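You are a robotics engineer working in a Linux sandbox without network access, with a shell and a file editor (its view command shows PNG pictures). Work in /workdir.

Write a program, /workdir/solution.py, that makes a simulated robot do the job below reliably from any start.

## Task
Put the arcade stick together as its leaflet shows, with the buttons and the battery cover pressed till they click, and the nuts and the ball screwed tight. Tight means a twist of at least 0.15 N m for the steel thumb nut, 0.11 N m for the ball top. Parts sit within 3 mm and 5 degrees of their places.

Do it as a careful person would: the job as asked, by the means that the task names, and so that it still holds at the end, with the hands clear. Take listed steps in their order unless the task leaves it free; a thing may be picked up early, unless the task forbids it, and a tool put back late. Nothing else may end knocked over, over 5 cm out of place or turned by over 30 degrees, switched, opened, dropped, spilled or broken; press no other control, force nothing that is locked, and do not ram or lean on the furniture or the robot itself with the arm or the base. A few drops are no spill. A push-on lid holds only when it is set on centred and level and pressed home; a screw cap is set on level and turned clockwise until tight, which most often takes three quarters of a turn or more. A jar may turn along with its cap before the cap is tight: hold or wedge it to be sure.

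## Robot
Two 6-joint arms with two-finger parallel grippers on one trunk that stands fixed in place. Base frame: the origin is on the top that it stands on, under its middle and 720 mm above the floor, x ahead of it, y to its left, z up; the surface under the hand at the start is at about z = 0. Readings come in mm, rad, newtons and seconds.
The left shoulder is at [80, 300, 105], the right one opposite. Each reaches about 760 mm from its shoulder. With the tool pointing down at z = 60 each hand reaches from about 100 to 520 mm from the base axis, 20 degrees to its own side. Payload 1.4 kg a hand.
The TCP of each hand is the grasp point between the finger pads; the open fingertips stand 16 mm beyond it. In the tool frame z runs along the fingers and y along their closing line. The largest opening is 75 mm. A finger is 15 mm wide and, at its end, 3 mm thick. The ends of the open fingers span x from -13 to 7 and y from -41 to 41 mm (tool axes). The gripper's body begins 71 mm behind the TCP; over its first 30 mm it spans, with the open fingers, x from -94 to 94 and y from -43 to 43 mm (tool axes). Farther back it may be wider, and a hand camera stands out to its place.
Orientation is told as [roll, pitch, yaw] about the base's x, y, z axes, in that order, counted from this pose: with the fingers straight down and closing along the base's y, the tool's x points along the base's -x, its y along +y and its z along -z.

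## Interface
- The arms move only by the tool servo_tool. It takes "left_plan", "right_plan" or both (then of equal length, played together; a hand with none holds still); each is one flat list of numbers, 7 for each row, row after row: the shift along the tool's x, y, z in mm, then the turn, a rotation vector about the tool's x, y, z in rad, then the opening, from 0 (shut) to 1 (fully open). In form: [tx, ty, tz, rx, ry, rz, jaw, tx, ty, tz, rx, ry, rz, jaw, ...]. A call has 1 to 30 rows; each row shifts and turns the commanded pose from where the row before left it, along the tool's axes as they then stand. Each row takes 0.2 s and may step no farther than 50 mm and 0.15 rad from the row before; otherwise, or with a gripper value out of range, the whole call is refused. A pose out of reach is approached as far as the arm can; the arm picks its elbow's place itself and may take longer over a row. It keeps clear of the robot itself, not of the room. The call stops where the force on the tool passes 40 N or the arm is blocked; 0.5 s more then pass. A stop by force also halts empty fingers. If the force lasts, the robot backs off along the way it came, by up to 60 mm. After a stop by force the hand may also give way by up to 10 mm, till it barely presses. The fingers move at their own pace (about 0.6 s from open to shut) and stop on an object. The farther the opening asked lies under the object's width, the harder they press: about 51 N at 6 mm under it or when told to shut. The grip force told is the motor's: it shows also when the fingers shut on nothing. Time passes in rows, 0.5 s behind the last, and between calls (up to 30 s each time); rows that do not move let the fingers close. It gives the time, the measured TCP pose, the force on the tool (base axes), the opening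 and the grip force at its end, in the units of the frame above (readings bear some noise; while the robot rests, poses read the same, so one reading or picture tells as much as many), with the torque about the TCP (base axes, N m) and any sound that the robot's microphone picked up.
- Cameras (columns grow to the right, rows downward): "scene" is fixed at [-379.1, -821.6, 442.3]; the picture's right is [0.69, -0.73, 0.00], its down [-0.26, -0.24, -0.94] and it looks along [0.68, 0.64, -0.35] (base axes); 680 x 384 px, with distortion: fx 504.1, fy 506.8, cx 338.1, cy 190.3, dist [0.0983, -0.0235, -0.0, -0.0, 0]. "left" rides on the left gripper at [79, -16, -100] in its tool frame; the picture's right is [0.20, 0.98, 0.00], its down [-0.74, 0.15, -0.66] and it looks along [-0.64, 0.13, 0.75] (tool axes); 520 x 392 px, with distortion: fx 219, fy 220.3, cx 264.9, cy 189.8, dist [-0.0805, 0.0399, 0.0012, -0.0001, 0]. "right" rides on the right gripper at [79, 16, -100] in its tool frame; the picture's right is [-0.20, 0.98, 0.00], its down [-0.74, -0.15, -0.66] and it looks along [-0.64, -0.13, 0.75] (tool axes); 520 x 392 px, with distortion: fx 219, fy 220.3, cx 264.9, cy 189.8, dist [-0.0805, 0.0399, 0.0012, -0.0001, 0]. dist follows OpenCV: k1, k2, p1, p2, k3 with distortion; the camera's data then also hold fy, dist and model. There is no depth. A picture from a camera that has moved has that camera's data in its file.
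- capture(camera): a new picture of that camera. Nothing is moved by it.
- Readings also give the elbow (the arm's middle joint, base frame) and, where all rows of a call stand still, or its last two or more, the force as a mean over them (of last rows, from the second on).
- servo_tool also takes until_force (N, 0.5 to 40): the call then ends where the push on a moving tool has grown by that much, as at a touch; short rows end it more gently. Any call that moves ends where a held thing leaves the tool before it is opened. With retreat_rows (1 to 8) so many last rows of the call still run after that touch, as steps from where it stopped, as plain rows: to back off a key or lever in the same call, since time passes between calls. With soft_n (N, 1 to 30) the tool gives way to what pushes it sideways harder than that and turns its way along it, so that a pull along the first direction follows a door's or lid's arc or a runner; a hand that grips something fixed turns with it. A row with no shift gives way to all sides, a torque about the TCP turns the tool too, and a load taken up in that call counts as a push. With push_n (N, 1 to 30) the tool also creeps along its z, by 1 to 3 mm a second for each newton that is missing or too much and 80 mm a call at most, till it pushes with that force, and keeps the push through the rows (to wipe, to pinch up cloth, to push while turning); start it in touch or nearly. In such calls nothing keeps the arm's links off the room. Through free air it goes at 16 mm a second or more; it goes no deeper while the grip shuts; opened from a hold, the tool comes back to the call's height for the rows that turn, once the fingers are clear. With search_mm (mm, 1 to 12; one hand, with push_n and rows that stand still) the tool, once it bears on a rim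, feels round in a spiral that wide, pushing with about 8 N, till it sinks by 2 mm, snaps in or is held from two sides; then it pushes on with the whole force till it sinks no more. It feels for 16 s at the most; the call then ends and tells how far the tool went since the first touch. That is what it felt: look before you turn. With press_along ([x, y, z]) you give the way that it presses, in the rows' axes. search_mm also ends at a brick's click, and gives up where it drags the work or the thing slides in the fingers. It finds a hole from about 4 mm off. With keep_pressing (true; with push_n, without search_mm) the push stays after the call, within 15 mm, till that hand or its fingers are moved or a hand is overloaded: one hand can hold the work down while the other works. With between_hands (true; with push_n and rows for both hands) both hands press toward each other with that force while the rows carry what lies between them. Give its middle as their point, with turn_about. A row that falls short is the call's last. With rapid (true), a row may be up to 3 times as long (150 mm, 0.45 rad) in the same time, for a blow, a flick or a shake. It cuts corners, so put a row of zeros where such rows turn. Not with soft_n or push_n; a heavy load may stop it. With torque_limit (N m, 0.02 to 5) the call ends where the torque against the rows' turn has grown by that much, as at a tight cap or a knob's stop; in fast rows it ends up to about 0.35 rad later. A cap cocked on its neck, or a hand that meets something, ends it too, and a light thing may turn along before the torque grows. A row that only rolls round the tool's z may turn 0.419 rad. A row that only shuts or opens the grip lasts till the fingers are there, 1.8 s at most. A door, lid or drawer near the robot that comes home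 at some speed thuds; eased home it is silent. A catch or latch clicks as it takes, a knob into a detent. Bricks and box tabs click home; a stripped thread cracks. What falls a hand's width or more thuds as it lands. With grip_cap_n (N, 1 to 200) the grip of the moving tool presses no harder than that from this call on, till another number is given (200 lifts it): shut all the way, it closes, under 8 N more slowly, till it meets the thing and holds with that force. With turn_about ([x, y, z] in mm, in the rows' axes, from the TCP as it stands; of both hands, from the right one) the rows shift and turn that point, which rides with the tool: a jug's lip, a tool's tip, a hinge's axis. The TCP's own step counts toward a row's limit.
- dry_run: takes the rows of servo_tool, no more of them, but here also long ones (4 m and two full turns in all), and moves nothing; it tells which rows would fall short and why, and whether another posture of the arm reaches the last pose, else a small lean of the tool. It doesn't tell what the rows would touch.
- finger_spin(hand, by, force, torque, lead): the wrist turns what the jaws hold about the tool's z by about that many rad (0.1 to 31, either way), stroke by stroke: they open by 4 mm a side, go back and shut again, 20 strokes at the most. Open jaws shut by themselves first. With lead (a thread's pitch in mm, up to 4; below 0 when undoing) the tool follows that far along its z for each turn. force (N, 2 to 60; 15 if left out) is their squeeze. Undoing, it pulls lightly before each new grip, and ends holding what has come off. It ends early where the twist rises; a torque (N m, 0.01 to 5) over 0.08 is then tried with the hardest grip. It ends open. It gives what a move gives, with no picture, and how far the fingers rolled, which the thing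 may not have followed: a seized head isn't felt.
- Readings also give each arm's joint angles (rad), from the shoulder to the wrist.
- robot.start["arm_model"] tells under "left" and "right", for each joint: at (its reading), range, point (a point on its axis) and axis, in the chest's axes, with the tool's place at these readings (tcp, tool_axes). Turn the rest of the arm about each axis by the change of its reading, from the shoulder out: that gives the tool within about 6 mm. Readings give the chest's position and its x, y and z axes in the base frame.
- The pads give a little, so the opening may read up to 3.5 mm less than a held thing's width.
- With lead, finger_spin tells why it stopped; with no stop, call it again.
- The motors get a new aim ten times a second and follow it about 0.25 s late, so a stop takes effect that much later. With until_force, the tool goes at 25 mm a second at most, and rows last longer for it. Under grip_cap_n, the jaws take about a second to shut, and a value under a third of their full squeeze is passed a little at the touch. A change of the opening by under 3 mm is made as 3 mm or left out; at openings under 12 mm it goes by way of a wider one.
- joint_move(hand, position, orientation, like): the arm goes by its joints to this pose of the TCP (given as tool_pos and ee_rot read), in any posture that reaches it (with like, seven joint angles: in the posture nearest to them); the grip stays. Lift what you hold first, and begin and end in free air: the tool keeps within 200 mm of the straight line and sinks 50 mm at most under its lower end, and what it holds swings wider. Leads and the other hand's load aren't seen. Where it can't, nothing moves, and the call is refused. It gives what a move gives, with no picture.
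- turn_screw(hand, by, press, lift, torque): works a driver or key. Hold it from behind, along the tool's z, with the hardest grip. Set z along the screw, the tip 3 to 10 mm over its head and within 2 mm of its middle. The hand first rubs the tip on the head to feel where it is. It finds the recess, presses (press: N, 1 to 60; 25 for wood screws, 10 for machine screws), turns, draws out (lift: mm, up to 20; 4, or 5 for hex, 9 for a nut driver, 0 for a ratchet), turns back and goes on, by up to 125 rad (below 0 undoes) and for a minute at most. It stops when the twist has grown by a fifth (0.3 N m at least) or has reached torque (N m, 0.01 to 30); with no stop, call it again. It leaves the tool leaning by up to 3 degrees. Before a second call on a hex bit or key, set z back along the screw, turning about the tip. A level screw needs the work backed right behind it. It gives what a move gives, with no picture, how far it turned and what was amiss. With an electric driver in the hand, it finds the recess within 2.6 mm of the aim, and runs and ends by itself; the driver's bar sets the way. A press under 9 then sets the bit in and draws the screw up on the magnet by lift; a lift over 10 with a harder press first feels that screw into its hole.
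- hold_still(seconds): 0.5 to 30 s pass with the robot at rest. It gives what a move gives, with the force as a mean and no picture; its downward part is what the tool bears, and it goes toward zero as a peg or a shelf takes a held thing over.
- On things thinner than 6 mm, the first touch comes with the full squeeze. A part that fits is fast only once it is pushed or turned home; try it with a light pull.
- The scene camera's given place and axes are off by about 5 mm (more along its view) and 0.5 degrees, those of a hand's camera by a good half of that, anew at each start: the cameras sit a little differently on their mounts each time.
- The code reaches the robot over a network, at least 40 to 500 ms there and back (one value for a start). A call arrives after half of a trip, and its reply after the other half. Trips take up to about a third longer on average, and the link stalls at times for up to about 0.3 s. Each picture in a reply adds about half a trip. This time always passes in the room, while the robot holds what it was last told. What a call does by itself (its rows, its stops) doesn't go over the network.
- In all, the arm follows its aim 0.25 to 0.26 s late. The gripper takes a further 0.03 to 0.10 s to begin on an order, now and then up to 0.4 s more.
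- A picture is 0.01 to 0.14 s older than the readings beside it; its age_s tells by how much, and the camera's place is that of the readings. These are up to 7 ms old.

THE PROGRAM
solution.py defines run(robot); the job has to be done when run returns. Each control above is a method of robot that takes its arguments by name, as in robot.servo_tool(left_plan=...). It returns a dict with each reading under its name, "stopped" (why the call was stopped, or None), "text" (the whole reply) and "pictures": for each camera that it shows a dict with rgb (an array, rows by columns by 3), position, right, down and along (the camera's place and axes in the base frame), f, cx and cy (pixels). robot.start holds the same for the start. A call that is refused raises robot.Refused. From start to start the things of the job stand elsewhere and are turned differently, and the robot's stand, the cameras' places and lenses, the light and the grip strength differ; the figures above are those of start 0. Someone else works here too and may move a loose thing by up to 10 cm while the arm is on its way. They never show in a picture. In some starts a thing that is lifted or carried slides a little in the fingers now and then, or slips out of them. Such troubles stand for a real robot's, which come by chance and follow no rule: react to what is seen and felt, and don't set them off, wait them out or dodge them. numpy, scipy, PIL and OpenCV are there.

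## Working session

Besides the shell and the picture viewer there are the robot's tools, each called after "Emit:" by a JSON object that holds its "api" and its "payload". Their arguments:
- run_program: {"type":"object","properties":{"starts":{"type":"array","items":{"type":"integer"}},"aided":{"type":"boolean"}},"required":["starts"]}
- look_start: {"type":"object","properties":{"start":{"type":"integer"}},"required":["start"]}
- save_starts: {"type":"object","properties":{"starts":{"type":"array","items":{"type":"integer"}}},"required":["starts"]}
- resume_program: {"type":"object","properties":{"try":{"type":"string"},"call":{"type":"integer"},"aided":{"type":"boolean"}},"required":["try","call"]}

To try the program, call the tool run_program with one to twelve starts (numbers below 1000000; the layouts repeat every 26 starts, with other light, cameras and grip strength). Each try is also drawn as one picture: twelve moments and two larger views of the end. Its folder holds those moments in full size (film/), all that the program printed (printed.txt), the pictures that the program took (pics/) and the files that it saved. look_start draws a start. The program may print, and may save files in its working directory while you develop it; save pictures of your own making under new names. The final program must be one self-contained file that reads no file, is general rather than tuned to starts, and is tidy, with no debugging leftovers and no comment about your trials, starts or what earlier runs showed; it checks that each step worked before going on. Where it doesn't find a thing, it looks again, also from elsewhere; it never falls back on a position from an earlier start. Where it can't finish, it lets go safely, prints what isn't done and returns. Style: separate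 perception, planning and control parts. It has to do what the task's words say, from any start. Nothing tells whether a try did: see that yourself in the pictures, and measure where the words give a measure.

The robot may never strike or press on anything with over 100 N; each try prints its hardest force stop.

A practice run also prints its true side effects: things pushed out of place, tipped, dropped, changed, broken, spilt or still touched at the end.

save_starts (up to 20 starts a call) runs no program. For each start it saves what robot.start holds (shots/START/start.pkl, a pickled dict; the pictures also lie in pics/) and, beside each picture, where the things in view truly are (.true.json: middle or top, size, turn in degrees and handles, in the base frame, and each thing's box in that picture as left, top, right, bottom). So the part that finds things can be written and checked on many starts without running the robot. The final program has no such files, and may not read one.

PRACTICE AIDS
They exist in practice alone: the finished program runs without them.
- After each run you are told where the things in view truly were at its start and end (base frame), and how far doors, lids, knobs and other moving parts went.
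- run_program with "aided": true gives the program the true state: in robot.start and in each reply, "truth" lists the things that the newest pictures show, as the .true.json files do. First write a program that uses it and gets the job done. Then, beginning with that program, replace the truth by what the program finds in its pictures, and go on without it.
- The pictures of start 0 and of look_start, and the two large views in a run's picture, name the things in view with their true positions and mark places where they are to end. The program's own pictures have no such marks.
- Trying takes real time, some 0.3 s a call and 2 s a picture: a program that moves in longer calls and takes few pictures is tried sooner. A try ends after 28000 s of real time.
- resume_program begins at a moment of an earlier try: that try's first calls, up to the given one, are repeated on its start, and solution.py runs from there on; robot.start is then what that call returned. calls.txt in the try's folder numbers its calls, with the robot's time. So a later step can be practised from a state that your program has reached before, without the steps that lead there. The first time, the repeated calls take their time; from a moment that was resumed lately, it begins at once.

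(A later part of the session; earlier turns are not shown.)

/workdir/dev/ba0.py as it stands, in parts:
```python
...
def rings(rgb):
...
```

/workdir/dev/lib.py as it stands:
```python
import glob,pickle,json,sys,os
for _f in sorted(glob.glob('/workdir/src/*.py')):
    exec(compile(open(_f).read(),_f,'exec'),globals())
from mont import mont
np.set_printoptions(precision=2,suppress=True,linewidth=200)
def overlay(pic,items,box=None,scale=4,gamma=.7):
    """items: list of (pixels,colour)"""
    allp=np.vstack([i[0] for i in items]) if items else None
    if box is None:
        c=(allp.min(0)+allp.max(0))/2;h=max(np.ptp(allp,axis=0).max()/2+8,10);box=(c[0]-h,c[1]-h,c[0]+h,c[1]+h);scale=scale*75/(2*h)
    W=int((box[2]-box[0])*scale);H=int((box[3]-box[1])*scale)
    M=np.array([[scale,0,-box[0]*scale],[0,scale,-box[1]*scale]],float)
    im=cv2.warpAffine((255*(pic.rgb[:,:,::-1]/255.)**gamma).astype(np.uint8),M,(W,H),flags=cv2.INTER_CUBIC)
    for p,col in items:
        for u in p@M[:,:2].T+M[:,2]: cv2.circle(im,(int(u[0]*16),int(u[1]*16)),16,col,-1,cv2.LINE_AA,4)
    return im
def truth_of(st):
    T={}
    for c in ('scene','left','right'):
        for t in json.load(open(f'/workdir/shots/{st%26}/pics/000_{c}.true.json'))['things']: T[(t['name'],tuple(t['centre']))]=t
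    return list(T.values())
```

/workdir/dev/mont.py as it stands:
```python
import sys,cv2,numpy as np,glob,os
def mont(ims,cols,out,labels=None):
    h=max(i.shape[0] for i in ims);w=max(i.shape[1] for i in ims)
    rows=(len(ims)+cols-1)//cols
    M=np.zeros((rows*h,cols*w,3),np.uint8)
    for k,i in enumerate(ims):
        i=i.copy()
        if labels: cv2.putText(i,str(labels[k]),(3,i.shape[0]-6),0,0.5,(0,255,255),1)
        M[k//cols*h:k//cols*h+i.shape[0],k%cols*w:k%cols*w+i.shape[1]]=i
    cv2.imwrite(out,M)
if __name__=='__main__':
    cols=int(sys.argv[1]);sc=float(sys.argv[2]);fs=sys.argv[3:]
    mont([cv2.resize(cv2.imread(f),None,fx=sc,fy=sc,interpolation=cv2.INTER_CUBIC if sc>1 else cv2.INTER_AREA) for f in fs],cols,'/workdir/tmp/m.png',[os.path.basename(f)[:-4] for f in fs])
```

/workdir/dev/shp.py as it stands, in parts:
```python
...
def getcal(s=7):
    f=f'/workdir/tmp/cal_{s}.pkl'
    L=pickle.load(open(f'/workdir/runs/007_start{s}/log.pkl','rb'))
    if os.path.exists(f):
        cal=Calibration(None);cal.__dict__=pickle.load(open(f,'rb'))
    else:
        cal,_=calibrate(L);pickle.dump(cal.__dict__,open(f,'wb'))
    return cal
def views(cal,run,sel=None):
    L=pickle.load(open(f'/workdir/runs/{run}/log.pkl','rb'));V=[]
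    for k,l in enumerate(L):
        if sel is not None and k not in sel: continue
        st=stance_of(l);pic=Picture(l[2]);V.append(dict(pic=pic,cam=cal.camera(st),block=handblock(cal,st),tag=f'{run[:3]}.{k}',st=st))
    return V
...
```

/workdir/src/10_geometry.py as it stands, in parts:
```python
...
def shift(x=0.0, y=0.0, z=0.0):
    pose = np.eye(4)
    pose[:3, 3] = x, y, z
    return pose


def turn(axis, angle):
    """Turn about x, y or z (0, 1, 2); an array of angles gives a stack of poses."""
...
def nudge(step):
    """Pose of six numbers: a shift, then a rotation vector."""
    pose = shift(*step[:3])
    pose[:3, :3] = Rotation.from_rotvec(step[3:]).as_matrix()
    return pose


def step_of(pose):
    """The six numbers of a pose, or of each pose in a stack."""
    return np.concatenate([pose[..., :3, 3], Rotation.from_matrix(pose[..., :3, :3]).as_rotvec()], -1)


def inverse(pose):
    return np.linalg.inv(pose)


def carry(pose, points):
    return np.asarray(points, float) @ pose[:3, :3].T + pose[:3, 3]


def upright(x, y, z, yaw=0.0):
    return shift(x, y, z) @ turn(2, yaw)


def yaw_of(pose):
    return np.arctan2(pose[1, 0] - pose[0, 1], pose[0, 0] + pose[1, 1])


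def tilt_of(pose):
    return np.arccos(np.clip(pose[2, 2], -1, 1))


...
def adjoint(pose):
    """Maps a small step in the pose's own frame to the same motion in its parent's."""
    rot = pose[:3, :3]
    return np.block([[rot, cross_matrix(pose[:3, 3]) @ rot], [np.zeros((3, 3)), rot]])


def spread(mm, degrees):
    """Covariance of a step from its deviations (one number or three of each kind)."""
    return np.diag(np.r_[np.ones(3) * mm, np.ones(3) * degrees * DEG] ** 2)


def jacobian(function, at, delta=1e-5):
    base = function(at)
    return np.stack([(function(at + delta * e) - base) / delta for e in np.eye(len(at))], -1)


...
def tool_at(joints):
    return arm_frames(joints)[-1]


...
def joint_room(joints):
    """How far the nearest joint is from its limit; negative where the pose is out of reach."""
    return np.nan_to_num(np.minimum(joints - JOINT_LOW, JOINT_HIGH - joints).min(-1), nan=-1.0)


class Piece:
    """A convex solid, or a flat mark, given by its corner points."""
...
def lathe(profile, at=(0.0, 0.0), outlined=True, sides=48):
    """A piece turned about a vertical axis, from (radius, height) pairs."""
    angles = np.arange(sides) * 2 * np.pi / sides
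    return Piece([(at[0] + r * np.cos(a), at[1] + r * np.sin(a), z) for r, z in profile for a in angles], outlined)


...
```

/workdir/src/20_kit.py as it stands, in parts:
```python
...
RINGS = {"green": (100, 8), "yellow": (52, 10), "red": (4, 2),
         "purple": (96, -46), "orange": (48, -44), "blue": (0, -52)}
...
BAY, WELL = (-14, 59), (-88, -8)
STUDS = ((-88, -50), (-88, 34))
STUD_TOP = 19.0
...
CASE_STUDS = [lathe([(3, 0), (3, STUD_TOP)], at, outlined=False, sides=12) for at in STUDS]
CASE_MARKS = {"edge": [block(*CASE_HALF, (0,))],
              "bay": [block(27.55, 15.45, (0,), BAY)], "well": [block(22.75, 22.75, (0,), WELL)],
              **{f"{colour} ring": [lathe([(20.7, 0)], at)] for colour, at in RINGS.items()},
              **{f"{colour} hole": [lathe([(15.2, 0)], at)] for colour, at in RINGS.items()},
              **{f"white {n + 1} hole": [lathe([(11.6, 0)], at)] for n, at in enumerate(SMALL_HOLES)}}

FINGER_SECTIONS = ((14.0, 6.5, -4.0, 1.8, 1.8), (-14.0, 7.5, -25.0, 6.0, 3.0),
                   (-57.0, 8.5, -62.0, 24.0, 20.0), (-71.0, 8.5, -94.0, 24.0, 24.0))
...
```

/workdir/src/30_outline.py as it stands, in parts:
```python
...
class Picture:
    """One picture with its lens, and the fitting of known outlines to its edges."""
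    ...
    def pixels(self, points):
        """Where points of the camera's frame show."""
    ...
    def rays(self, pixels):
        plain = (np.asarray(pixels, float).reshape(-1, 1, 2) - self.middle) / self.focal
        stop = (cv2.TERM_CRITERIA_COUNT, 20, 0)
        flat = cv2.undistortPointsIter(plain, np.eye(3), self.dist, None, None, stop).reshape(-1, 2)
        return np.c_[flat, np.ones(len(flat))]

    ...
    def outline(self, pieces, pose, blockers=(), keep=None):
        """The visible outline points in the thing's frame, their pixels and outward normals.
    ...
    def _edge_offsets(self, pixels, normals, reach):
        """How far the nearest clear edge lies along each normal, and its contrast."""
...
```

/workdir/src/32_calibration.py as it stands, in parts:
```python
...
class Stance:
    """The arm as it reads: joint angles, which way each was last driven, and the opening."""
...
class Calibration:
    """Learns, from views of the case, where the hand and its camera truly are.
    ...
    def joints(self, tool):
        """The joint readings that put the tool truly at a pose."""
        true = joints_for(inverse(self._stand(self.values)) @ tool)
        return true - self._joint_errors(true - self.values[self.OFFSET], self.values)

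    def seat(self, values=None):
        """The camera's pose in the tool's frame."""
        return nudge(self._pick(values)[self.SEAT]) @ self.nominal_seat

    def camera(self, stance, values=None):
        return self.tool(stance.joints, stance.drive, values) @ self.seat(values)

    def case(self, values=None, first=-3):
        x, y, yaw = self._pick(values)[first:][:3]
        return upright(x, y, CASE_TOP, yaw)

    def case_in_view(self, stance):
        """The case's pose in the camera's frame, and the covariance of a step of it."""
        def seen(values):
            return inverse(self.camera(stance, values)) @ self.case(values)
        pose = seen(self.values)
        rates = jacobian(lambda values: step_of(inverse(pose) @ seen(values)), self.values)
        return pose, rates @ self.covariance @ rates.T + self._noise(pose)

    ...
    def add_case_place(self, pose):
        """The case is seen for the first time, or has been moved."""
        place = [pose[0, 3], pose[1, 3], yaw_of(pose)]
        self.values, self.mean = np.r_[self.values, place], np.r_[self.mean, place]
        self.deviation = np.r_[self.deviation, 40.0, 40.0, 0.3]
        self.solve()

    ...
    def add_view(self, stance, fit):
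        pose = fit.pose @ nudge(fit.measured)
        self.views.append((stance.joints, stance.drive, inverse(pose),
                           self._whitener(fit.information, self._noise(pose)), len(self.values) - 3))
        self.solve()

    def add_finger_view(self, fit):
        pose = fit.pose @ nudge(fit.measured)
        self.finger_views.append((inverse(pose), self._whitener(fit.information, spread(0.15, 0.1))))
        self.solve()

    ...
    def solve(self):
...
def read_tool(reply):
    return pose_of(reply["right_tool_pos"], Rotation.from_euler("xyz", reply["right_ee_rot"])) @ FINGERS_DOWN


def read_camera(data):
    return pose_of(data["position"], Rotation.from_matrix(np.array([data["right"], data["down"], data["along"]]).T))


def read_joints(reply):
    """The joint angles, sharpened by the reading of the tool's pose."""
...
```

View /workdir/tmp/m.png

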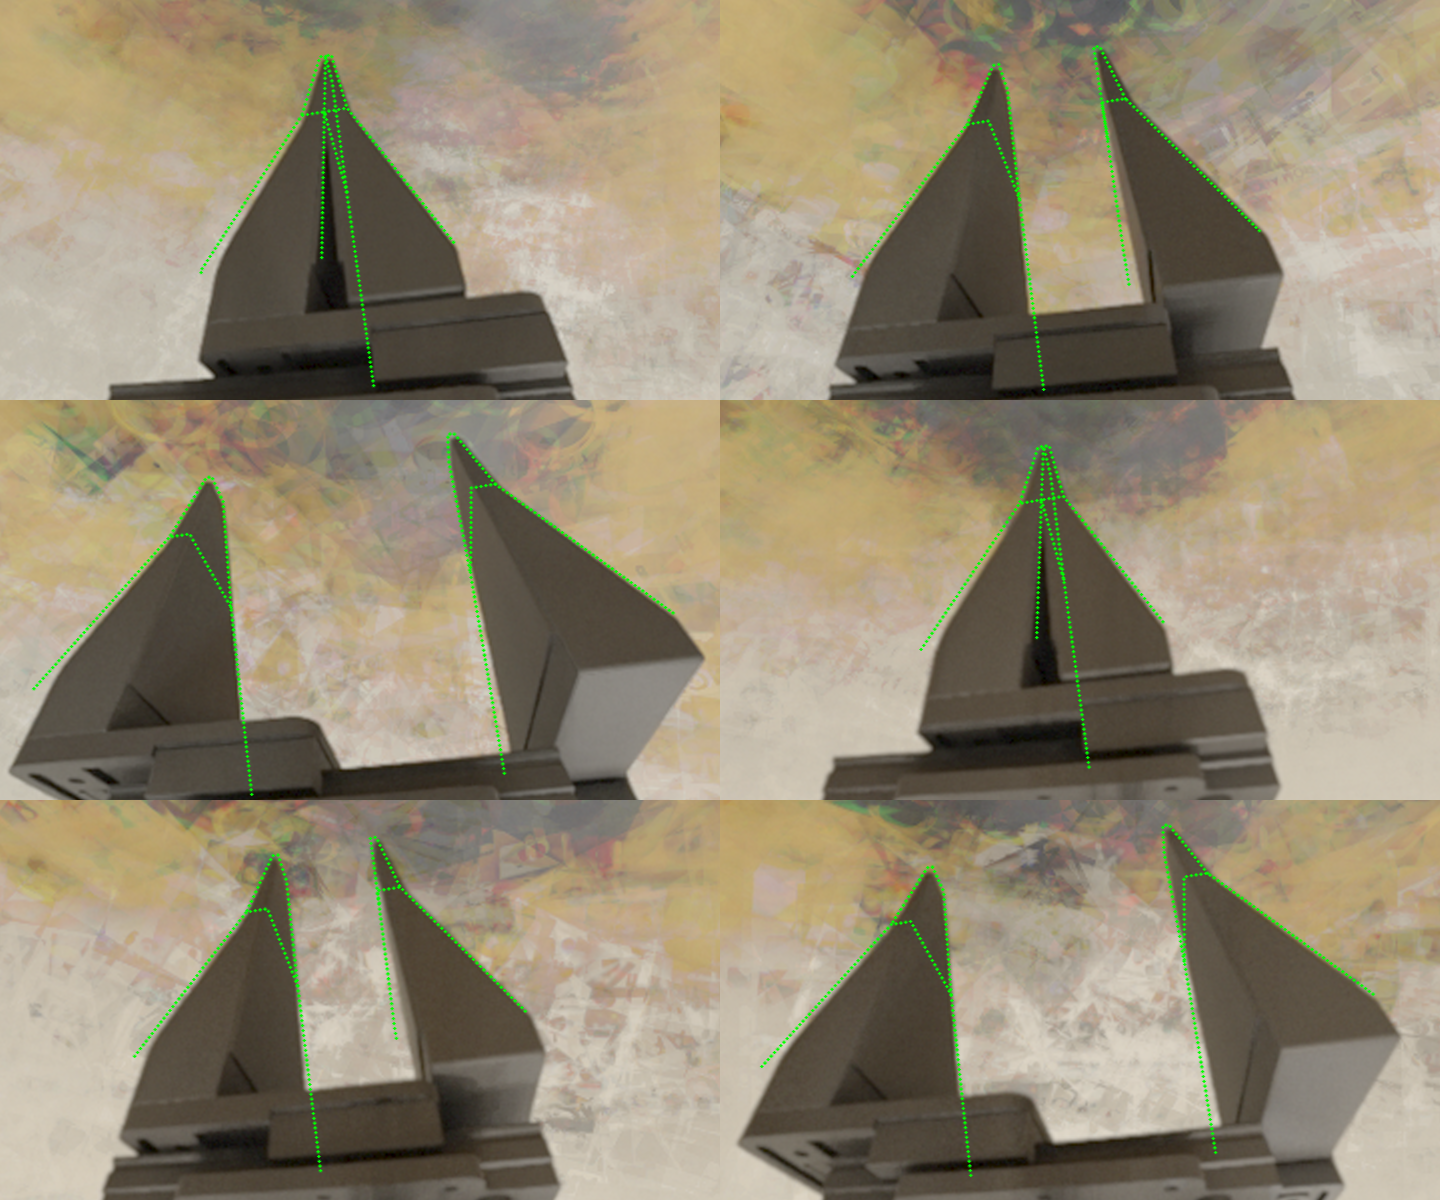

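```bash
cd /workdir/dev && cat > t6.py <<'E'
from shp import *
D=[]
for s in (0,7,8,13):
    cal=getcal(s);V=views(cal,f'007_start{s}');ws=(0,30,75);P=[]
    L=pickle.load(open(f'/workdir/runs/007_start{s}/log.pkl','rb'))
    for w in ws:
        sel=[v for v in V if abs(v['st'].width-w)<3]
        a=np.array([v['pic'].image for v in sel]);d=dict(L[0][2]);d['rgb']=np.percentile(a,60,axis=0).astype(np.uint8)
        P.append((Picture(d),np.mean([v['st'].width for v in sel])))
    D.append((cal,P))
# section: z, near, far, inner near, inner far, outer near, outer far
p0=np.array([14,6.5,-4,0,0,1.8,1.8, -14,7.5,-25,0,0,6,3, -52,8.5,-58,3,2,21,18.])
sg=np.array([2,2,3,.01,.01,1,1, 4,2,4,1,1,2,2, .01,2,6,2,2,3,3.])
def build(p,w):
    out=[]
    for side in(-1,1):
        c=[[(n,side*(w/2+a),z),(n,side*(w/2+t),z),(f,side*(w/2+b),z),(f,side*(w/2+u),z)] for z,n,f,a,b,t,u in p.reshape(-1,7)]
        out+=[Piece(c[0]+c[1]),Piece(c[1]+c[2])]
    return out
n=len(p0);x=np.r_[p0,np.zeros(6*4)];x0=x.copy()
for it,win in enumerate((5,4,3,3,2,2,1.5,1.5,1.5)):
    H0=np.zeros((len(x),len(x)));H0[:n,:n]=np.diag(sg**-2.)
    for k,(cal,P) in enumerate(D): H0[n+6*k:n+6*k+6,n+6*k:n+6*k+6]=np.linalg.inv(cal.covariance[15:21,15:21])
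    H=H0.copy();g=-H0@(x-x0);ims=[];rs=[]
    for k,(cal,P) in enumerate(D):
        idx=np.r_[np.arange(n),n+6*k+np.arange(6)];y=x[idx]
        pose_=lambda y:inverse(nudge(cal.values[15:21]+y[n:])@cal.nominal_seat)
        for pic,w in P:
            pcs=build(y[:n],w)
            keep=lambda q:(np.abs(q[:,2]-y[7])>.2)&(q[:,2]>-50)&(q[:,0]>-32)&((w>10)|(np.abs(q[:,1])>1.2+np.maximum(0,-q[:,2]-5)*.12)&(q[:,0]>0))
            pts,px,nr=pic.outline(pcs,pose_(y),[],keep);off,con=pic._edge_offsets(px,nr,win)
            allp=np.vstack([q.points for q in pcs]);own=[]
            for a in pts:
                v=allp-a;dist=np.linalg.norm(v,axis=1)+1e-9;i=dist.argmin()
                if dist[i]<.02: own.append((i,i,0));continue
                c=(v@v[i])/dist/dist[i];jj=(c+1e-7*dist).argmin();own.append((i,jj,dist[i]/(dist[i]+dist[jj])))
            i,jj,t=map(np.array,zip(*own))
            def f(y):
                A=np.vstack([q.points for q in build(y[:n],w)])
                return (pic.pixels(carry(pose_(y),A[i]*(1-t[:,None])+A[jj]*t[:,None]))*nr).sum(1)
            J=jacobian(f,y,1e-4);wt=np.clip((con-2)/8,0,1)/(1+(off/(win/3))**2)/.4**2
            H[np.ix_(idx,idx)]+=J.T@(wt[:,None]*J);g[idx]+=J.T@(wt*off);rs.append(off)
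            if k==3: ims.append(overlay(pic,[(px,(0,255,0))],(120,130,440,290),3,.5))
    x=x+np.linalg.solve(H,g)
print(x[:n].reshape(-1,7));print(np.sqrt(np.diag(np.linalg.inv(H)))[:n].reshape(-1,7));print(x[n:].reshape(-1,6)/[1,1,1,DEG,DEG,DEG]);print(np.percentile(np.abs(np.concatenate(rs)),[50,90]))
mont(ims,1,'/workdir/tmp/m.png')
E
python3 t6.py
```

```text
[[ 11.75   6.4   -5.62  -0.    -0.01   2.39   1.8 ]
 [-16.29   7.79 -28.15   0.18   0.36   6.39   3.  ]
 [-52.     7.98 -61.3    3.     5.58  21.1   18.  ]]
[[0.23 0.1  0.19 0.01 0.01 0.06 1.  ]
 [0.28 0.09 0.32 0.09 0.06 0.06 2.  ]
 [0.01 0.1  3.95 2.   0.94 0.11 3.  ]]
[[-0.09 -0.26 -0.06 -0.17  0.04  0.19]
 [ 0.04 -0.53 -0.06 -0.23 -0.   -0.04]
 [-0.06 -0.53  0.38 -0.2   0.01 -0.11]
 [ 0.12 -0.34 -0.36 -0.12 -0.04 -0.2 ]]
[0.25 0.89]
```

View /workdir/tmp/m.png

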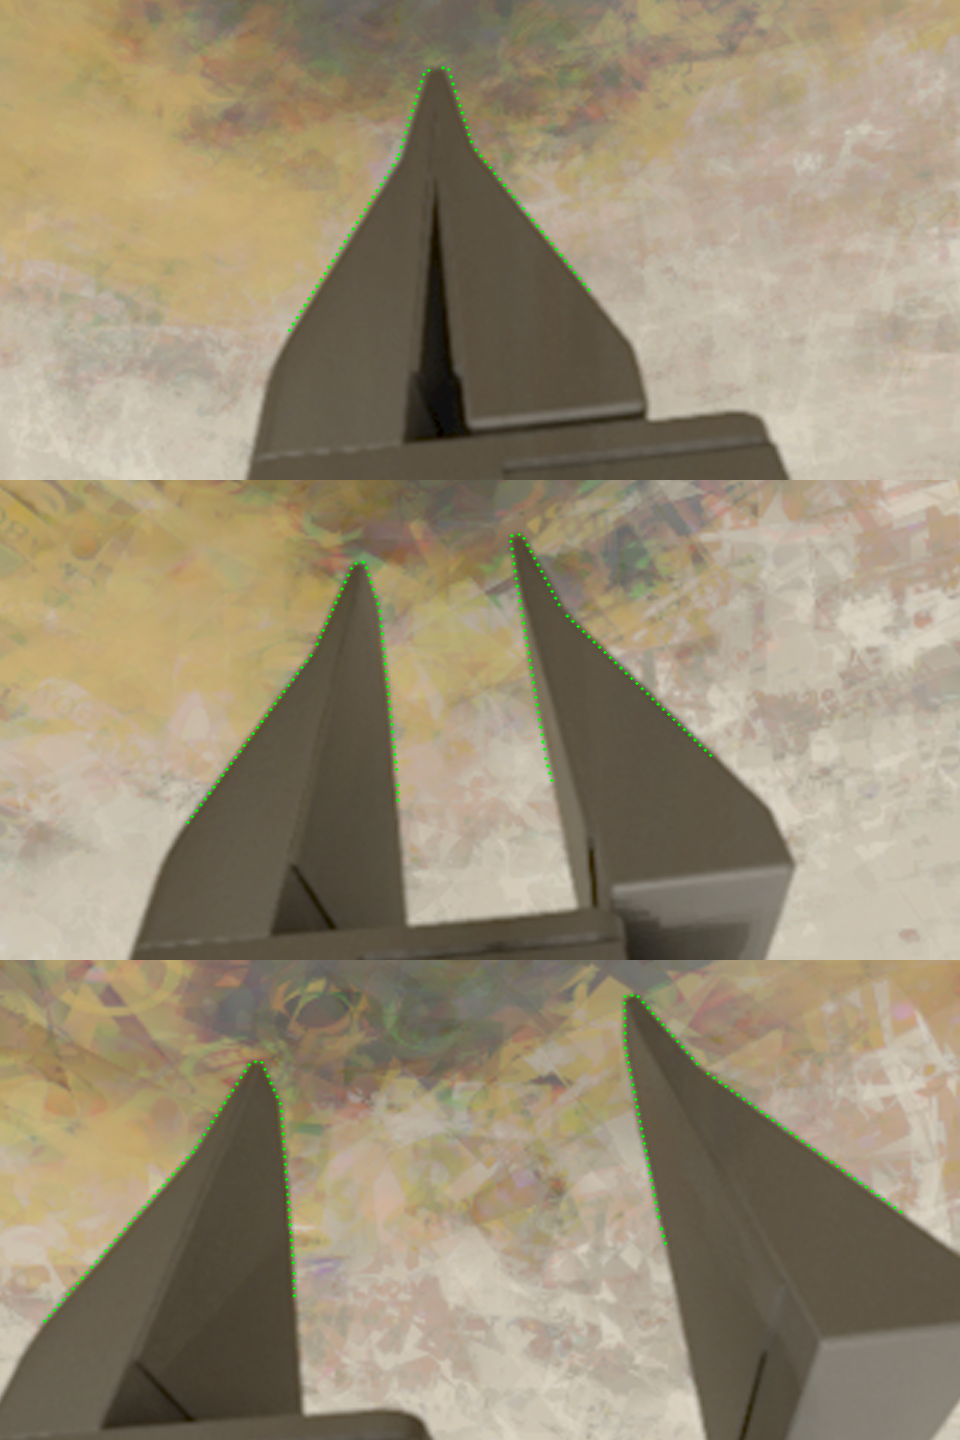

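```bash
cd /workdir && python3 - <<'E'
import re
s=open('src/20_kit.py').read()
head=s[:s.index('FINGER_SECTIONS')]
head=head.replace('STUDS = ((-88, -50), (-88, 34))','STUDS = ((-88, -52), (-88, 36))')
head+='''
@dataclass(eq=False)
class Kind:
    """What a sort of part looks like, and where the fingers take it."""
    name: str
    pieces: list
    grip_width: float
    grip_level: float       # how high above its foot the fingertips stay
    period: float = 0.0     # the turn after which it looks the same; 0 if it is round

    def __post_init__(self):
        self.solids = [piece for piece in self.pieces if not piece.flat]
        corners = np.vstack([piece.points for piece in self.solids])
        self.height = corners[:, 2].max()
        self.radius = np.hypot(*corners[:, :2].T).max()


def button(colour, radius):
    return Kind(f"{colour} button", [lathe([(radius - 3.2, 0), (radius - 3.2, 16)]),
                                     lathe([(radius, 16), (radius, 19.5)]),
                                     lathe([(radius - 4, 19.5), (radius - 4, 27.5), (radius - 5, 28.5)])],
                2 * radius - 8, 20.5)


BUTTONS = {"white": button("white", 14), **{colour: button(colour, 17) for colour in RINGS}}
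BATTERY = Kind("battery pack", [block(27, 15, (0, 32))], 30, 18, np.pi)
COVER = Kind("battery cover", [block(30.6, 18.8, (0, 14), corner=3)], 37.6, 3, np.pi)
JOYSTICK = Kind("joystick unit", [block(22, 22, (0, 22)), block(26, 58, (22, 28)), block(26, 58, (28,)),
                                  lathe([(4.5, 28), (4.5, 65.5)], sides=16), lathe([(2.9, 65.5), (2.9, 76)], sides=16),
                                  lathe([(3.4, 28)], (0, 44), sides=16), lathe([(3.4, 28)], (0, -44), sides=16)],
                9, 40, np.pi)
NUT = Kind("thumb nut", [lathe([(11.5, 0), (11.5, 9)]), lathe([(11.5, 9)]), lathe([(2.9, 9)], sides=16)], 23, 1.5)
SLEEVE = Kind("shaft sleeve", [lathe([(8.7, 0), (8.7, 33)]), lathe([(4.9, 33)])], 17.4, 14)
WASHER = Kind("dust washer", [lathe([(21, 0), (21, 3.2)]), lathe([(13.7, 3.2), (13.7, 11)]), lathe([(9.6, 11)])],
              27.4, 4)
BALL = Kind("ball top", [lathe([(17 * np.cos(a), 15 + 17 * np.sin(a)) for a in np.linspace(-1.08, 1.5, 14)],
                               sides=32)], 34, 5)

# A finger's cross sections: z, near and far x, and the inner and outer y at each of the two.
FINGER_SECTIONS = ((11.75, 6.4, -5.6, 0.0, 0.0, 2.4, 1.8), (-16.3, 7.8, -28.2, 0.2, 0.35, 6.4, 3.0),
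                   (-52.0, 8.0, -61.3, 3.0, 5.6, 21.1, 18.0), (-71.0, 8.0, -94.0, 3.0, 5.6, 22.0, 22.0))
FINGER_TIP = 16.0
HAND_BODY = block(52, 50, (-101, -70), (-42, 0), outlined=False)


def finger(side, width=0.0):
    corners = [[(x, side * (width / 2 + y), z) for x, y in ((near, inner), (near, outer), (far, inner_far),
                                                            (far, outer_far))]
               for z, near, far, inner, inner_far, outer, outer_far in FINGER_SECTIONS]
    return [Piece(corners[i] + corners[i + 1], outlined=i < 2) for i in range(len(corners) - 1)]


FINGERS = {side: finger(side) for side in (-1, 1)}


def hand_pieces(width):
    """The hand's pieces and their poses in the tool's frame."""
    return [(HAND_BODY, np.eye(4))] + [(piece, shift(y=side * width / 2))
                                       for side, pieces in FINGERS.items() for piece in pieces]

'''
open('src/20_kit.py','w').write(head)
E
cat > src/50_arm.py <<'E'

# ========================================================================= control

class Arm:
    """Moves the right arm by its joints, and makes up for their friction."""
    DEAD_BAND = np.array([5, 11, 8, 10, 9, 6]) * 1e-3
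    DITHER = np.array([24, -21, 18, -15, 12, -9, 6, -3, 0]) * 1e-3
    FULL_OPENING = 75.0

    def __init__(self, robot, calibration):
        self.robot, self.calibration = robot, calibration
        self._take(robot.start)
        self.aim, self.opening = self.joints.copy(), self.width
        self.bias = np.zeros(6)

    def _take(self, reply):
        self.reply = reply
        self.joints, self.width = read_joints(reply), reply["right_width"]
        self.force = np.array(reply["right_contact_force"], float)

    @property
    def stance(self):
        return Stance(self.joints, np.clip((self.aim - self.joints) / self.DEAD_BAND, -1, 1), self.width)

    @property
    def tool(self):
        return self.calibration.tool(self.joints, self.stance.drive)

    def send(self, aims, opening=None, **options):
        """Plays one row for each aim; tells why it was stopped, if it was."""
        self.opening = self.opening if opening is None else float(np.clip(opening, 0, self.FULL_OPENING))
        for first in range(0, len(aims), 30):
            part = np.array(aims[first:first + 30])
            poses = tool_at(np.vstack([self.aim, part]))
            rows = np.c_[step_of(inverse(poses[:-1]) @ poses[1:]), np.full(len(part), self.opening / self.FULL_OPENING)]
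            self._take(self.robot.servo_tool(right_plan=rows.round(6).ravel().tolist(), **options))
            self.aim = part[-1]
            if self.reply["stopped"]:
                self.aim = self.joints.copy()
                return self.reply["stopped"]
        return None

    def _rows_to(self, waypoints, pace):
        """Aims along straight lines of the joints, no more than the pace apart."""
        aims, last = [], self.aim
        for goal in waypoints:
            poses = tool_at(np.linspace(last, goal, 9))
            steps = step_of(inverse(poses[:-1]) @ poses[1:])
            size = 8 * max(np.linalg.norm(steps[:, :3], axis=1).max() / pace,
                           np.linalg.norm(steps[:, 3:], axis=1).max() / 0.14)
            aims += list(np.linspace(last, goal, int(size) + 2)[1:])
            last = goal
        return aims

    def move(self, waypoints, opening=None, pace=40.0, settle=False, **options):
        """Goes through joint readings; to settle, it shakes the joints out of their friction."""
        aims = self._rows_to([joints + self.bias for joints in waypoints], pace)
        if settle:
            aims += [aims[-1] + swing for swing in self.DITHER]
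        stopped = self.send(aims, opening, **options)
        if settle and not stopped:
            self.bias += 0.6 * (self.aim - self.joints - self.bias)
        return stopped

    def grip(self, opening, **options):
        return self.send([self.aim], opening, **options)
E
cat > dev/hx.py <<'E'
"""experiment harness"""
from lib import *
from ba0 import rings
MARKS=sum(CASE_MARKS.values(),[])
def hand(x,y,z,yaw=0,tilt=0): return upright(x,y,z,yaw*DEG)@turn(1,-tilt*DEG)@FINGERS_DOWN
def radial(x,y): return np.arctan2(y+300,x-60)/DEG
class H:
    def __init__(s,robot,state=None):
        s.robot=robot;r=robot.start;s.log=[];s.n=0
        if state:
            d=pickle.load(open(state,'rb'));s.cal=Calibration(None);s.cal.__dict__=d['cal'];s.arm=Arm(robot,s.cal)
            s.arm.aim,s.arm.bias,s.arm.opening,s.M,s.truth=d['aim'],d['bias'],d['opening'],d['M'],d['truth'];s.extra=d.get('extra')
        else:
            s.cal=Calibration(inverse(read_tool(r))@read_camera(r['pictures']['right']));s.arm=Arm(robot,s.cal);s.truth=r.get('truth')
    def checkpoint(s,name,extra=None):
        pickle.dump(dict(cal=s.cal.__dict__,aim=s.arm.aim,bias=s.arm.bias,opening=s.arm.opening,M=s.M,truth=s.truth,extra=extra),open(name+'.pkl','wb'));print('checkpoint',name,'clock',s.arm.reply['clock'])
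    def go(s,*T,**k):
        q=[s.cal.joints(t) for t in T]
        for a,t in zip(q,T):
            if joint_room(a)<0: raise Exception(f'unreachable {t[:3,3]} {a}')
        st=s.arm.move(q,**k)
        if st: print('STOP',st)
        return st
    def line(s,T,step=10,**k):
        A=s.cal.tool(s.arm.aim-s.arm.bias);d=step_of(inverse(A)@T);n=int(max(np.linalg.norm(d[:3])/step,np.linalg.norm(d[3:])/.1))+1
        return s.go(*[A@nudge(d*(i+1)/n) for i in range(n)],**k)
    def block(s,m=3): return [(p,inverse(s.cal.seat())@T,m) for p,T in hand_pieces(s.arm.width)]
    def snap(s,tag=''):
        c=s.robot.capture(camera='right');d=c['pictures']['right'];s.pic=Picture(d);s.truth_now=c.get('truth')
        s.log.append(dict(tag=tag,data=d,stance=s.arm.stance.__dict__,cam=s.cal.camera(s.arm.stance),seat=s.cal.seat(),truth=c.get('truth'),case=s.cal.case() if s.cal.knows_case else None));return s.pic
    def save(s): pickle.dump(s.log,open('log2.pkl','wb'))
    def see_case(s,marks=MARKS,extra=()):
        pic,cal,st=s.pic,s.cal,s.arm.stance
        if len(cal.views)<3:
            r=rings(pic.rgb)
            if len(r)<4: return
            O=np.array([[*RINGS[n],0.] for n in r]);U=np.array(list(r.values()));cam=cal.camera(st)
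            ry=pic.rays(U)@cam[:3,:3].T;W=cam[:3,3]+ry*((46-cam[2,3])/ry[:,2])[:,None]
            a=O[:,0]+1j*O[:,1];b=W[:,0]+1j*W[:,1];yaw=np.angle(((b-b.mean())*np.conj(a-a.mean())).sum());c=b.mean()-a.mean()*np.exp(1j*yaw)
            if not cal.knows_case: cal.add_case_place(upright(c.real,c.imag,46,yaw))
            pose,cov=cal.case_in_view(st);p0=pose
            for it in range(5):
                f=lambda e:np.r_[(pic.pixels(carry(pose@nudge(e),O))-U).ravel(),np.linalg.cholesky(np.linalg.inv(cov)).T@step_of(inverse(p0)@pose@nudge(e))]
                pose=pose@nudge(-np.linalg.lstsq(jacobian(f,np.zeros(6)),f(np.zeros(6)),rcond=None)[0])
            reach=3
        else: pose,cov=cal.case_in_view(st);reach=8
        fit=pic.fit(marks,pose,cov,s.block()+[(p,pose,1) for p in CASE_STUDS]+list(extra),reach)
        if fit.support>.5 and fit.seen>60: cal.add_view(st,fit)
        return fit
    def see_fingers(s):
        w=s.arm.width
        keep=lambda q:(np.abs(q[:,2]+16.3)>.2)&(q[:,2]>-50)&(q[:,0]>-32)&((w>10)|(np.abs(q[:,1])>1.2+np.maximum(0,-q[:,2]-5)*.12)&(q[:,0]>0))
        a=adjoint(np.eye(4));fit=s.pic.fit(finger(-1,w)+finger(1,w),inverse(s.cal.seat()),s.cal.covariance[15:21,15:21]+spread(.3,.1),(),6,keep)
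        if fit.support>.5: s.cal.add_finger_view(fit)
        return fit
    def startup(s):
        p=s.arm.tool[:3,3]
        s.go(hand(p[0],p[1],p[2]+60,0,10),hand(280,-350,180,0,10))
        for k,(x,y,z,yaw,tilt,w) in enumerate([(230,-230,165,20,0,75),(270,-300,160,70,0,0),(260,-100,150,-40,0,75),(290,-190,125,0,0,0),(250,-200,130,0,25,75),(330,-200,120,100,0,40),(330,-200,120,-80,0,75),(260,-180,110,20,15,0)]):
            s.go(hand(x,y,z,yaw,tilt),opening=w,settle=k in(3,5));s.snap('survey');f=s.see_case();g=s.see_fingers()
        c=[t for t in s.truth if 'case' in t['name']][0]
        s.M=s.cal.case()@inverse(upright(*c['centre'][:2],46,c['yaw']*DEG))
        v=s.cal.values;print('off',v[:6]/DEG,'seat',v[15:18],v[18:21]/DEG,'stand',v[21].round(2),v[22:24]/DEG,'case',v[-3:-1],(v[-1]/DEG).round(2),'views',len(s.cal.views),len(s.cal.finger_views))
    def true(s,name,k=0,truth=None):
        t=[t for t in (truth or s.truth) if name in t['name']][k];return s.M@upright(*t['centre'][:2],0,t['yaw']*DEG)
    def see(s,kind,pose,cov=None,reach=8,extra=()):
        cam=s.cal.camera(s.arm.stance)
        f=s.pic.fit(kind.pieces,inverse(cam)@pose,spread([3,3,.5],[.2,.2,2 if kind.period else .01]) if cov is None else cov,s.block(2)+list(extra),reach)
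        return cam@f.pose,f
    def tell(s,tag=''):
        r=s.arm.reply;T=s.arm.tool;print(tag,'tcp',T[:3,3],'F',s.arm.force,'M',np.array(r['right_wrist_torque']),'w',r['right_width'],r['right_grasp_force'],'t',r['clock'],s.notes())
    def notes(s): return [l for l in s.arm.reply['text'].split('\n') if not re.match(r'(left_|right_|chest|clock|truth)',l)]
import re
E
cat > solution.py <<'E'
import sys
sys.path.insert(0,'/workdir/dev')
from hx import *
def run(robot):
    h=H(robot);h.startup();arm=h.arm
    h.checkpoint('c0')
    print(arm.reply['text'][:1500])
    # touch the case top with closed fingers
    p=carry(h.cal.case(),[-40,-10,0]);yaw=radial(*p[:2])
    h.go(hand(p[0],p[1],46+16+10,yaw),settle=True,opening=0);h.tell('above')
    for z in (4,0,-3,-6,-9,-12,-16,-20,-25,-30):
        st=h.line(hand(p[0],p[1],62+z,yaw),step=3);h.tell(z)
        if st: break
    h.line(hand(p[0],p[1],72,yaw));h.snap('after')
    h.save()
E
```

```text
(no output)
```

Emit:
{"api": "run_program", "payload": {"starts": [7], "aided": true}}

```text
start 7: the program ran to its end; ended at 47 s after 30 calls; force stops 0; side effects: none; picture: runs/010_start7/film.png
truly, at the start (base frame, mm): arcade stick case middle [296.0, -213.0, 32.0], turned -95.0 degrees; joystick unit middle [467.0, -208.0, 38.0], turned 20.0 degrees; shaft sleeve middle [421.0, 0.0, 17.0], turned -91.0 degrees; dust washer middle [217.0, -23.0, 6.0], turned -94.0 degrees; battery pack middle [197.0, -503.0, 17.0], turned -63.0 degrees; battery cover middle [264.0, -426.0, 7.0], turned -91.0 degrees; white arcade button middle [499.0, -491.0, 14.0], turned -79.0 degrees; white arcade button middle [360.0, -533.0, 14.0], turned -99.0 degrees; red arcade button middle [317.0, -388.0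, 14.0], turned -90.0 degrees; yellow arcade button middle [400.0, -463.0, 14.0], turned -87.0 degrees; green arcade button middle [449.0, -329.0, 14.0], turned -68.0 degrees; blue arcade button middle [322.0, -443.0, 14.0], turned -73.0 degrees; orange arcade button middle [437.0, -395.0, 14.0], turned -81.0 degrees; purple arcade button middle [379.0, -411.0, 14.0], turned -81.0 degrees; steel thumb nut middle [288.0, 60.0, 5.0], turned -89.0 degrees; steel thumb nut middle [478.0, 6.0, 5.0], turned -65.0 degrees
truly, at the end (base frame, mm): arcade stick case middle [296.0, -213.0, 32.0], turned -95.0 degrees; joystick unit middle [467.0, -208.0, 38.0], turned 20.0 degrees; shaft sleeve middle [421.0, 0.0, 17.0], turned -91.0 degrees; dust washer middle [217.0, -23.0, 6.0], turned -94.0 degrees; battery pack middle [197.0, -503.0, 17.0], turned -63.0 degrees; battery cover middle [264.0, -426.0, 7.0], turned -91.0 degrees; white arcade button middle [499.0, -491.0, 14.0], turned -79.0 degrees; white arcade button middle [360.0, -533.0, 14.0], turned -99.0 degrees; red arcade button middle [317.0, -388.0, 14.0], turned -90.0 degrees; yellow arcade button middle [400.0, -463.0, 14.0], turned -87.0 degrees; green arcade button middle [449.0, -329.0, 14.0], turned -68.0 degrees; blue arcade button middle [322.0, -443.0, 14.0], turned -73.0 degrees; orange arcade button middle [437.0, -395.0, 14.0], turned -81.0 degrees; purple arcade button middle [379.0, -411.0, 14.0], turned -81.0 degrees; steel thumb nut middle [288.0, 60.0, 5.0], turned -89.0 degrees; steel thumb nut middle [478.0, 6.0, 5.0], turned -65.0 degrees
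os: [391.4, 294.3, 115.0]
left_ee_rot: [-0.014, 0.035, 0.002]
left_contact_force: [0.2, -1.0, 1.3]
left_wrist_torque: [0.0, 0.0, 0.01]
left_width: 74.9
left_grasp_force: 0.1
left_joint angles: [0.009, 0.436, 0.0, 1.339, 1.401, 1.557, 0.01]
left_elbow: [192.1, 298.9, 343.9]
right_tool_pos: [268.6, -159.9, 120.2]
right_ee_rot: [0.098, -0.307, 0.332]
right_contact_force: [1.4, 0.7, 0.9]
right_wrist_torque: [0.02, 0.02, -0.02]
right_width: 0.0
right_grasp_force: 39.6
right_joint angles: [0.534, -0.213, 0.0, 2.032, 1.004, 1.538, 0.194]
right_elbow: [29.0, -318.1, 362.9]
right joints allow a turn about the tool's z of: [1.92, -2.443]
chest position: [0.0, -0.0, 105.0]
chest axes: [[1.0, 0.0, 0.0], [0.0, 1.0, 0.0], [0.0, 0.0, 1.0]]
above tcp [ 276.16 -179.83   73.61] F [-0.1  0.  -1.4] M [ 0.02 -0.03  0.03] w 0.0 39.3 t 35.0 ["right joints allow a turn about the tool's z of: [2.094, -2.094]"]
4 tcp [ 275.98 -180.38   69.52] F [-0.6  0.3  2. ] M [ 0.01  0.03 -0.03] w 0.0 39.5 t 36.3 ["right joints allow a turn about the tool's z of: [2.094, -2.094]"]
0 tcp [ 276.61 -179.93   66.26] F [0.  0.4 0.6] M [0.   0.02 0.01] w 0.0 39.5 t 37.4 ["right joints allow a turn about the tool's z of: [2.094, -2.094]"]
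-3 tcp [ 276.28 -180.7    63.75] F [-0.3  0.4  1. ] M [ 0.01  0.01 -0.03] w 0.0 39.7 t 38.2 ["right joints allow a turn about the tool's z of: [2.094, -2.094]"]
-6 tcp [ 276.23 -180.95   60.87] F [-0.5  0.3  0.9] M [-0.03  0.   -0.02] w 0.0 38.9 t 39.1 ["right joints allow a turn about the tool's z of: [2.094, -2.094]"]
-9 tcp [ 276.66 -180.22   59.12] F [ 0.6 -0.1  4.8] M [-0.02  0.04 -0.03] w 0.0 38.6 t 40.0 ["right joints allow a turn about the tool's z of: [2.094, -2.094]"]
-12 tcp [ 276.12 -179.48   59.04] F [1.4 0.4 7.2] M [-0.06  0.1   0.01] w 0.0 38.9 t 40.9 ["right joints allow a turn about the tool's z of: [2.094, -2.094]"]
-16 tcp [ 276.15 -179.57   58.72] F [1.3 1.4 9.9] M [-0.09  0.15  0.  ] w 0.0 39.5 t 41.9 ["right joints allow a turn about the tool's z of: [2.094, -2.094]"]
-20 tcp [ 276.07 -179.5    58.45] F [ 2.1  0.9 12.5] M [-0.1   0.15 -0.01] w 0.0 39.1 t 43.0 ["right joints allow a turn about the tool's z of: [2.094, -2.094]"]
-25 tcp [ 276.45 -180.32   58.33] F [ 1.6  1.4 16.5] M [-0.17  0.15  0.02] w 0.0 39.2 t 44.0 ["right joints allow a turn about the tool's z of: [2.094, -2.094]"]
-30 tcp [ 276.11 -179.92   57.8 ] F [ 2.2  0.7 20. ] M [-0.18  0.21  0.02] w 0.0 38.9 t 45.1 ["right joints allow a turn about the tool's z of: [2.094, -2.094]"]
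```

```bash
cd /workdir && sed -i 's/^FINGER_TIP = 16.0/FINGER_TIP = 13.3/' src/20_kit.py
cat >> dev/hx.py <<'E'
def notes(s): return [l for l in s.arm.reply['text'].split('\n') if l and not re.match(r'(left_|right_|chest|clock|truth|right joints allow|left joints allow)',l)]
H.notes=notes
def pick(h,kind,P,yaw=None,tilt=0,over=14,level=None,cap=None,rel=False):
    arm=h.arm;x,y=P[:2,3];z=(kind.grip_level if level is None else level)+P[2,3]
    def G(P,up):
        ya=radial(*P[:2,3]) if yaw is None else yaw+(yaw_of(P)/DEG if rel else 0)
        return shift(*P[:2,3],z+up)@hand(0,0,0,ya,tilt)@shift(z=-FINGER_TIP)
    lift(h);h.go(hi(h,G(P,60)),G(P,kind.height-z+P[2,3]+14),opening=min(75,kind.grip_width+over+10),settle=True);h.snap('hover '+kind.name)
    Q,f=h.see(kind,P);print(kind.name,'seen',step_of(inverse(P)@Q)/[1,1,1,DEG,DEG,DEG],f.seen,'%.2f'%f.support)
    P=upright(Q[0,3],Q[1,3],P[2,3],yaw_of(Q))
    h.go(G(P,8),opening=min(75,kind.grip_width+over),pace=15);h.go(G(P,0),settle=True);h.tell('at');print('  err',step_of(inverse(G(P,0))@arm.tool)/[1,1,1,DEG,DEG,DEG])
    arm.grip(0,**({'grip_cap_n':cap} if cap else {}));h.tell('shut');h.snap('shut')
    held=inverse(arm.tool)@P;held[1,3]=0
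    h.line(G(P,40),step=15);h.snap('lifted');held=inhand(h,kind,held)
    return held
def inhand(h,kind,held,sd=(1.5,1,1),rot=(1,1,1)):
    a=adjoint(inverse(held));f=h.pic.fit(kind.pieces,inverse(h.cal.seat())@held,a@spread(np.array(sd),np.array(rot))@a.T,h.block(1),5)
    n=h.cal.seat()@f.pose;print('  inhand',n[:3,3],'d',step_of(n@inverse(held))[3:]/DEG,n[:3,3]-held[:3,3],f.seen,'%.2f'%f.support);h.log[-1]['held']=(kind.name,n);return n
def hi(h,T,z=140):
    for t in range(0,40,4):
        U=shift(T[0,3],T[1,3],max(z,T[2,3]))@turn(2,radial(*T[:2,3])*DEG)@turn(1,-t*DEG)@turn(2,-radial(*T[:2,3])*DEG)@shift(*-T[:3,3])@T
        if joint_room(h.cal.joints(U))>.03: return U
    raise Exception('hi')
def lift(h,z=140): h.go(hi(h,h.arm.tool,z))
def target(held,slot,yaw=None):
    """tool pose that puts held part at slot; yaw = hand yaw for round parts"""
    T=slot@inverse(held)
    if yaw is not None: T=slot@turn(2,yaw*DEG-yaw_of(T@FINGERS_DOWN))@inverse(held)
    return T
def where(h,held,slot,tag=''):
    d=inverse(slot)@h.arm.tool@held;print(tag,'part',d[:3,3],'tilt %.1f yaw %.1f'%(tilt_of(d)/DEG,yaw_of(d)/DEG),'F',h.arm.force,'w',h.arm.width,h.notes());return d
def truly(h,name):
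    h.snap('truth');c=[t for t in h.truth_now if 'case' in t['name']]
    for t in h.truth_now:
        if name in t['name']: print('  TRUE',t['name'],carry(inverse(h.cal.case())@h.M,t['centre'])[:2],t['foot_top_z'],'tilt',t['tilt'],'yaw',t['yaw'],'case',c and c[0]['centre'])
E
cat > solution.py <<'E'
import sys
sys.path.insert(0,'/workdir/dev')
from hx import *
def run(robot):
    h=H(robot);h.startup();arm=h.arm
    try:
      for col,off in (('blue',0),('yellow',1.5),('purple',3)):
        kind=BUTTONS[col];held=pick(h,kind,h.true(col))
        slot=h.cal.case()@shift(*RINGS[col],0);T=target(held,slot,radial(*slot[:2,3]));T=shift(0,off,0)@T
        lift(h);h.go(hi(h,T),shift(z=6)@T,settle=True);where(h,held,slot,'over')
        h.go(shift(z=6)@T,settle=True);where(h,held,slot,'over');h.snap('over');held=inhand(h,kind,held)
        for z in (0,-5,-10,-16,-25,-35,-45,-55):
            st=h.line(shift(z=z)@T,step=3);d=where(h,held,slot,z)
            if st or 'click' in str(h.notes()) or (z<-12 and d[2,3]>-3): break
        if d[2,3]>-3:
            h.line(shift(z=-5)@T);where(h,held,slot,'back')
            st=arm.send([arm.aim]*2,push_n=20,search_mm=5);where(h,held,slot,'search');print(st,arm.aim-arm.joints)
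            arm.send([arm.aim]*2);where(h,held,slot,'still')
        h.snap('pressed');arm.aim=arm.aim;T=arm.tool
        h.line(shift(z=1)@T);where(h,held,slot,'eased');arm.grip(40);h.line(shift(z=30)@T);truly(h,col)
    finally: h.save()
E
```

```text
(no output)
```

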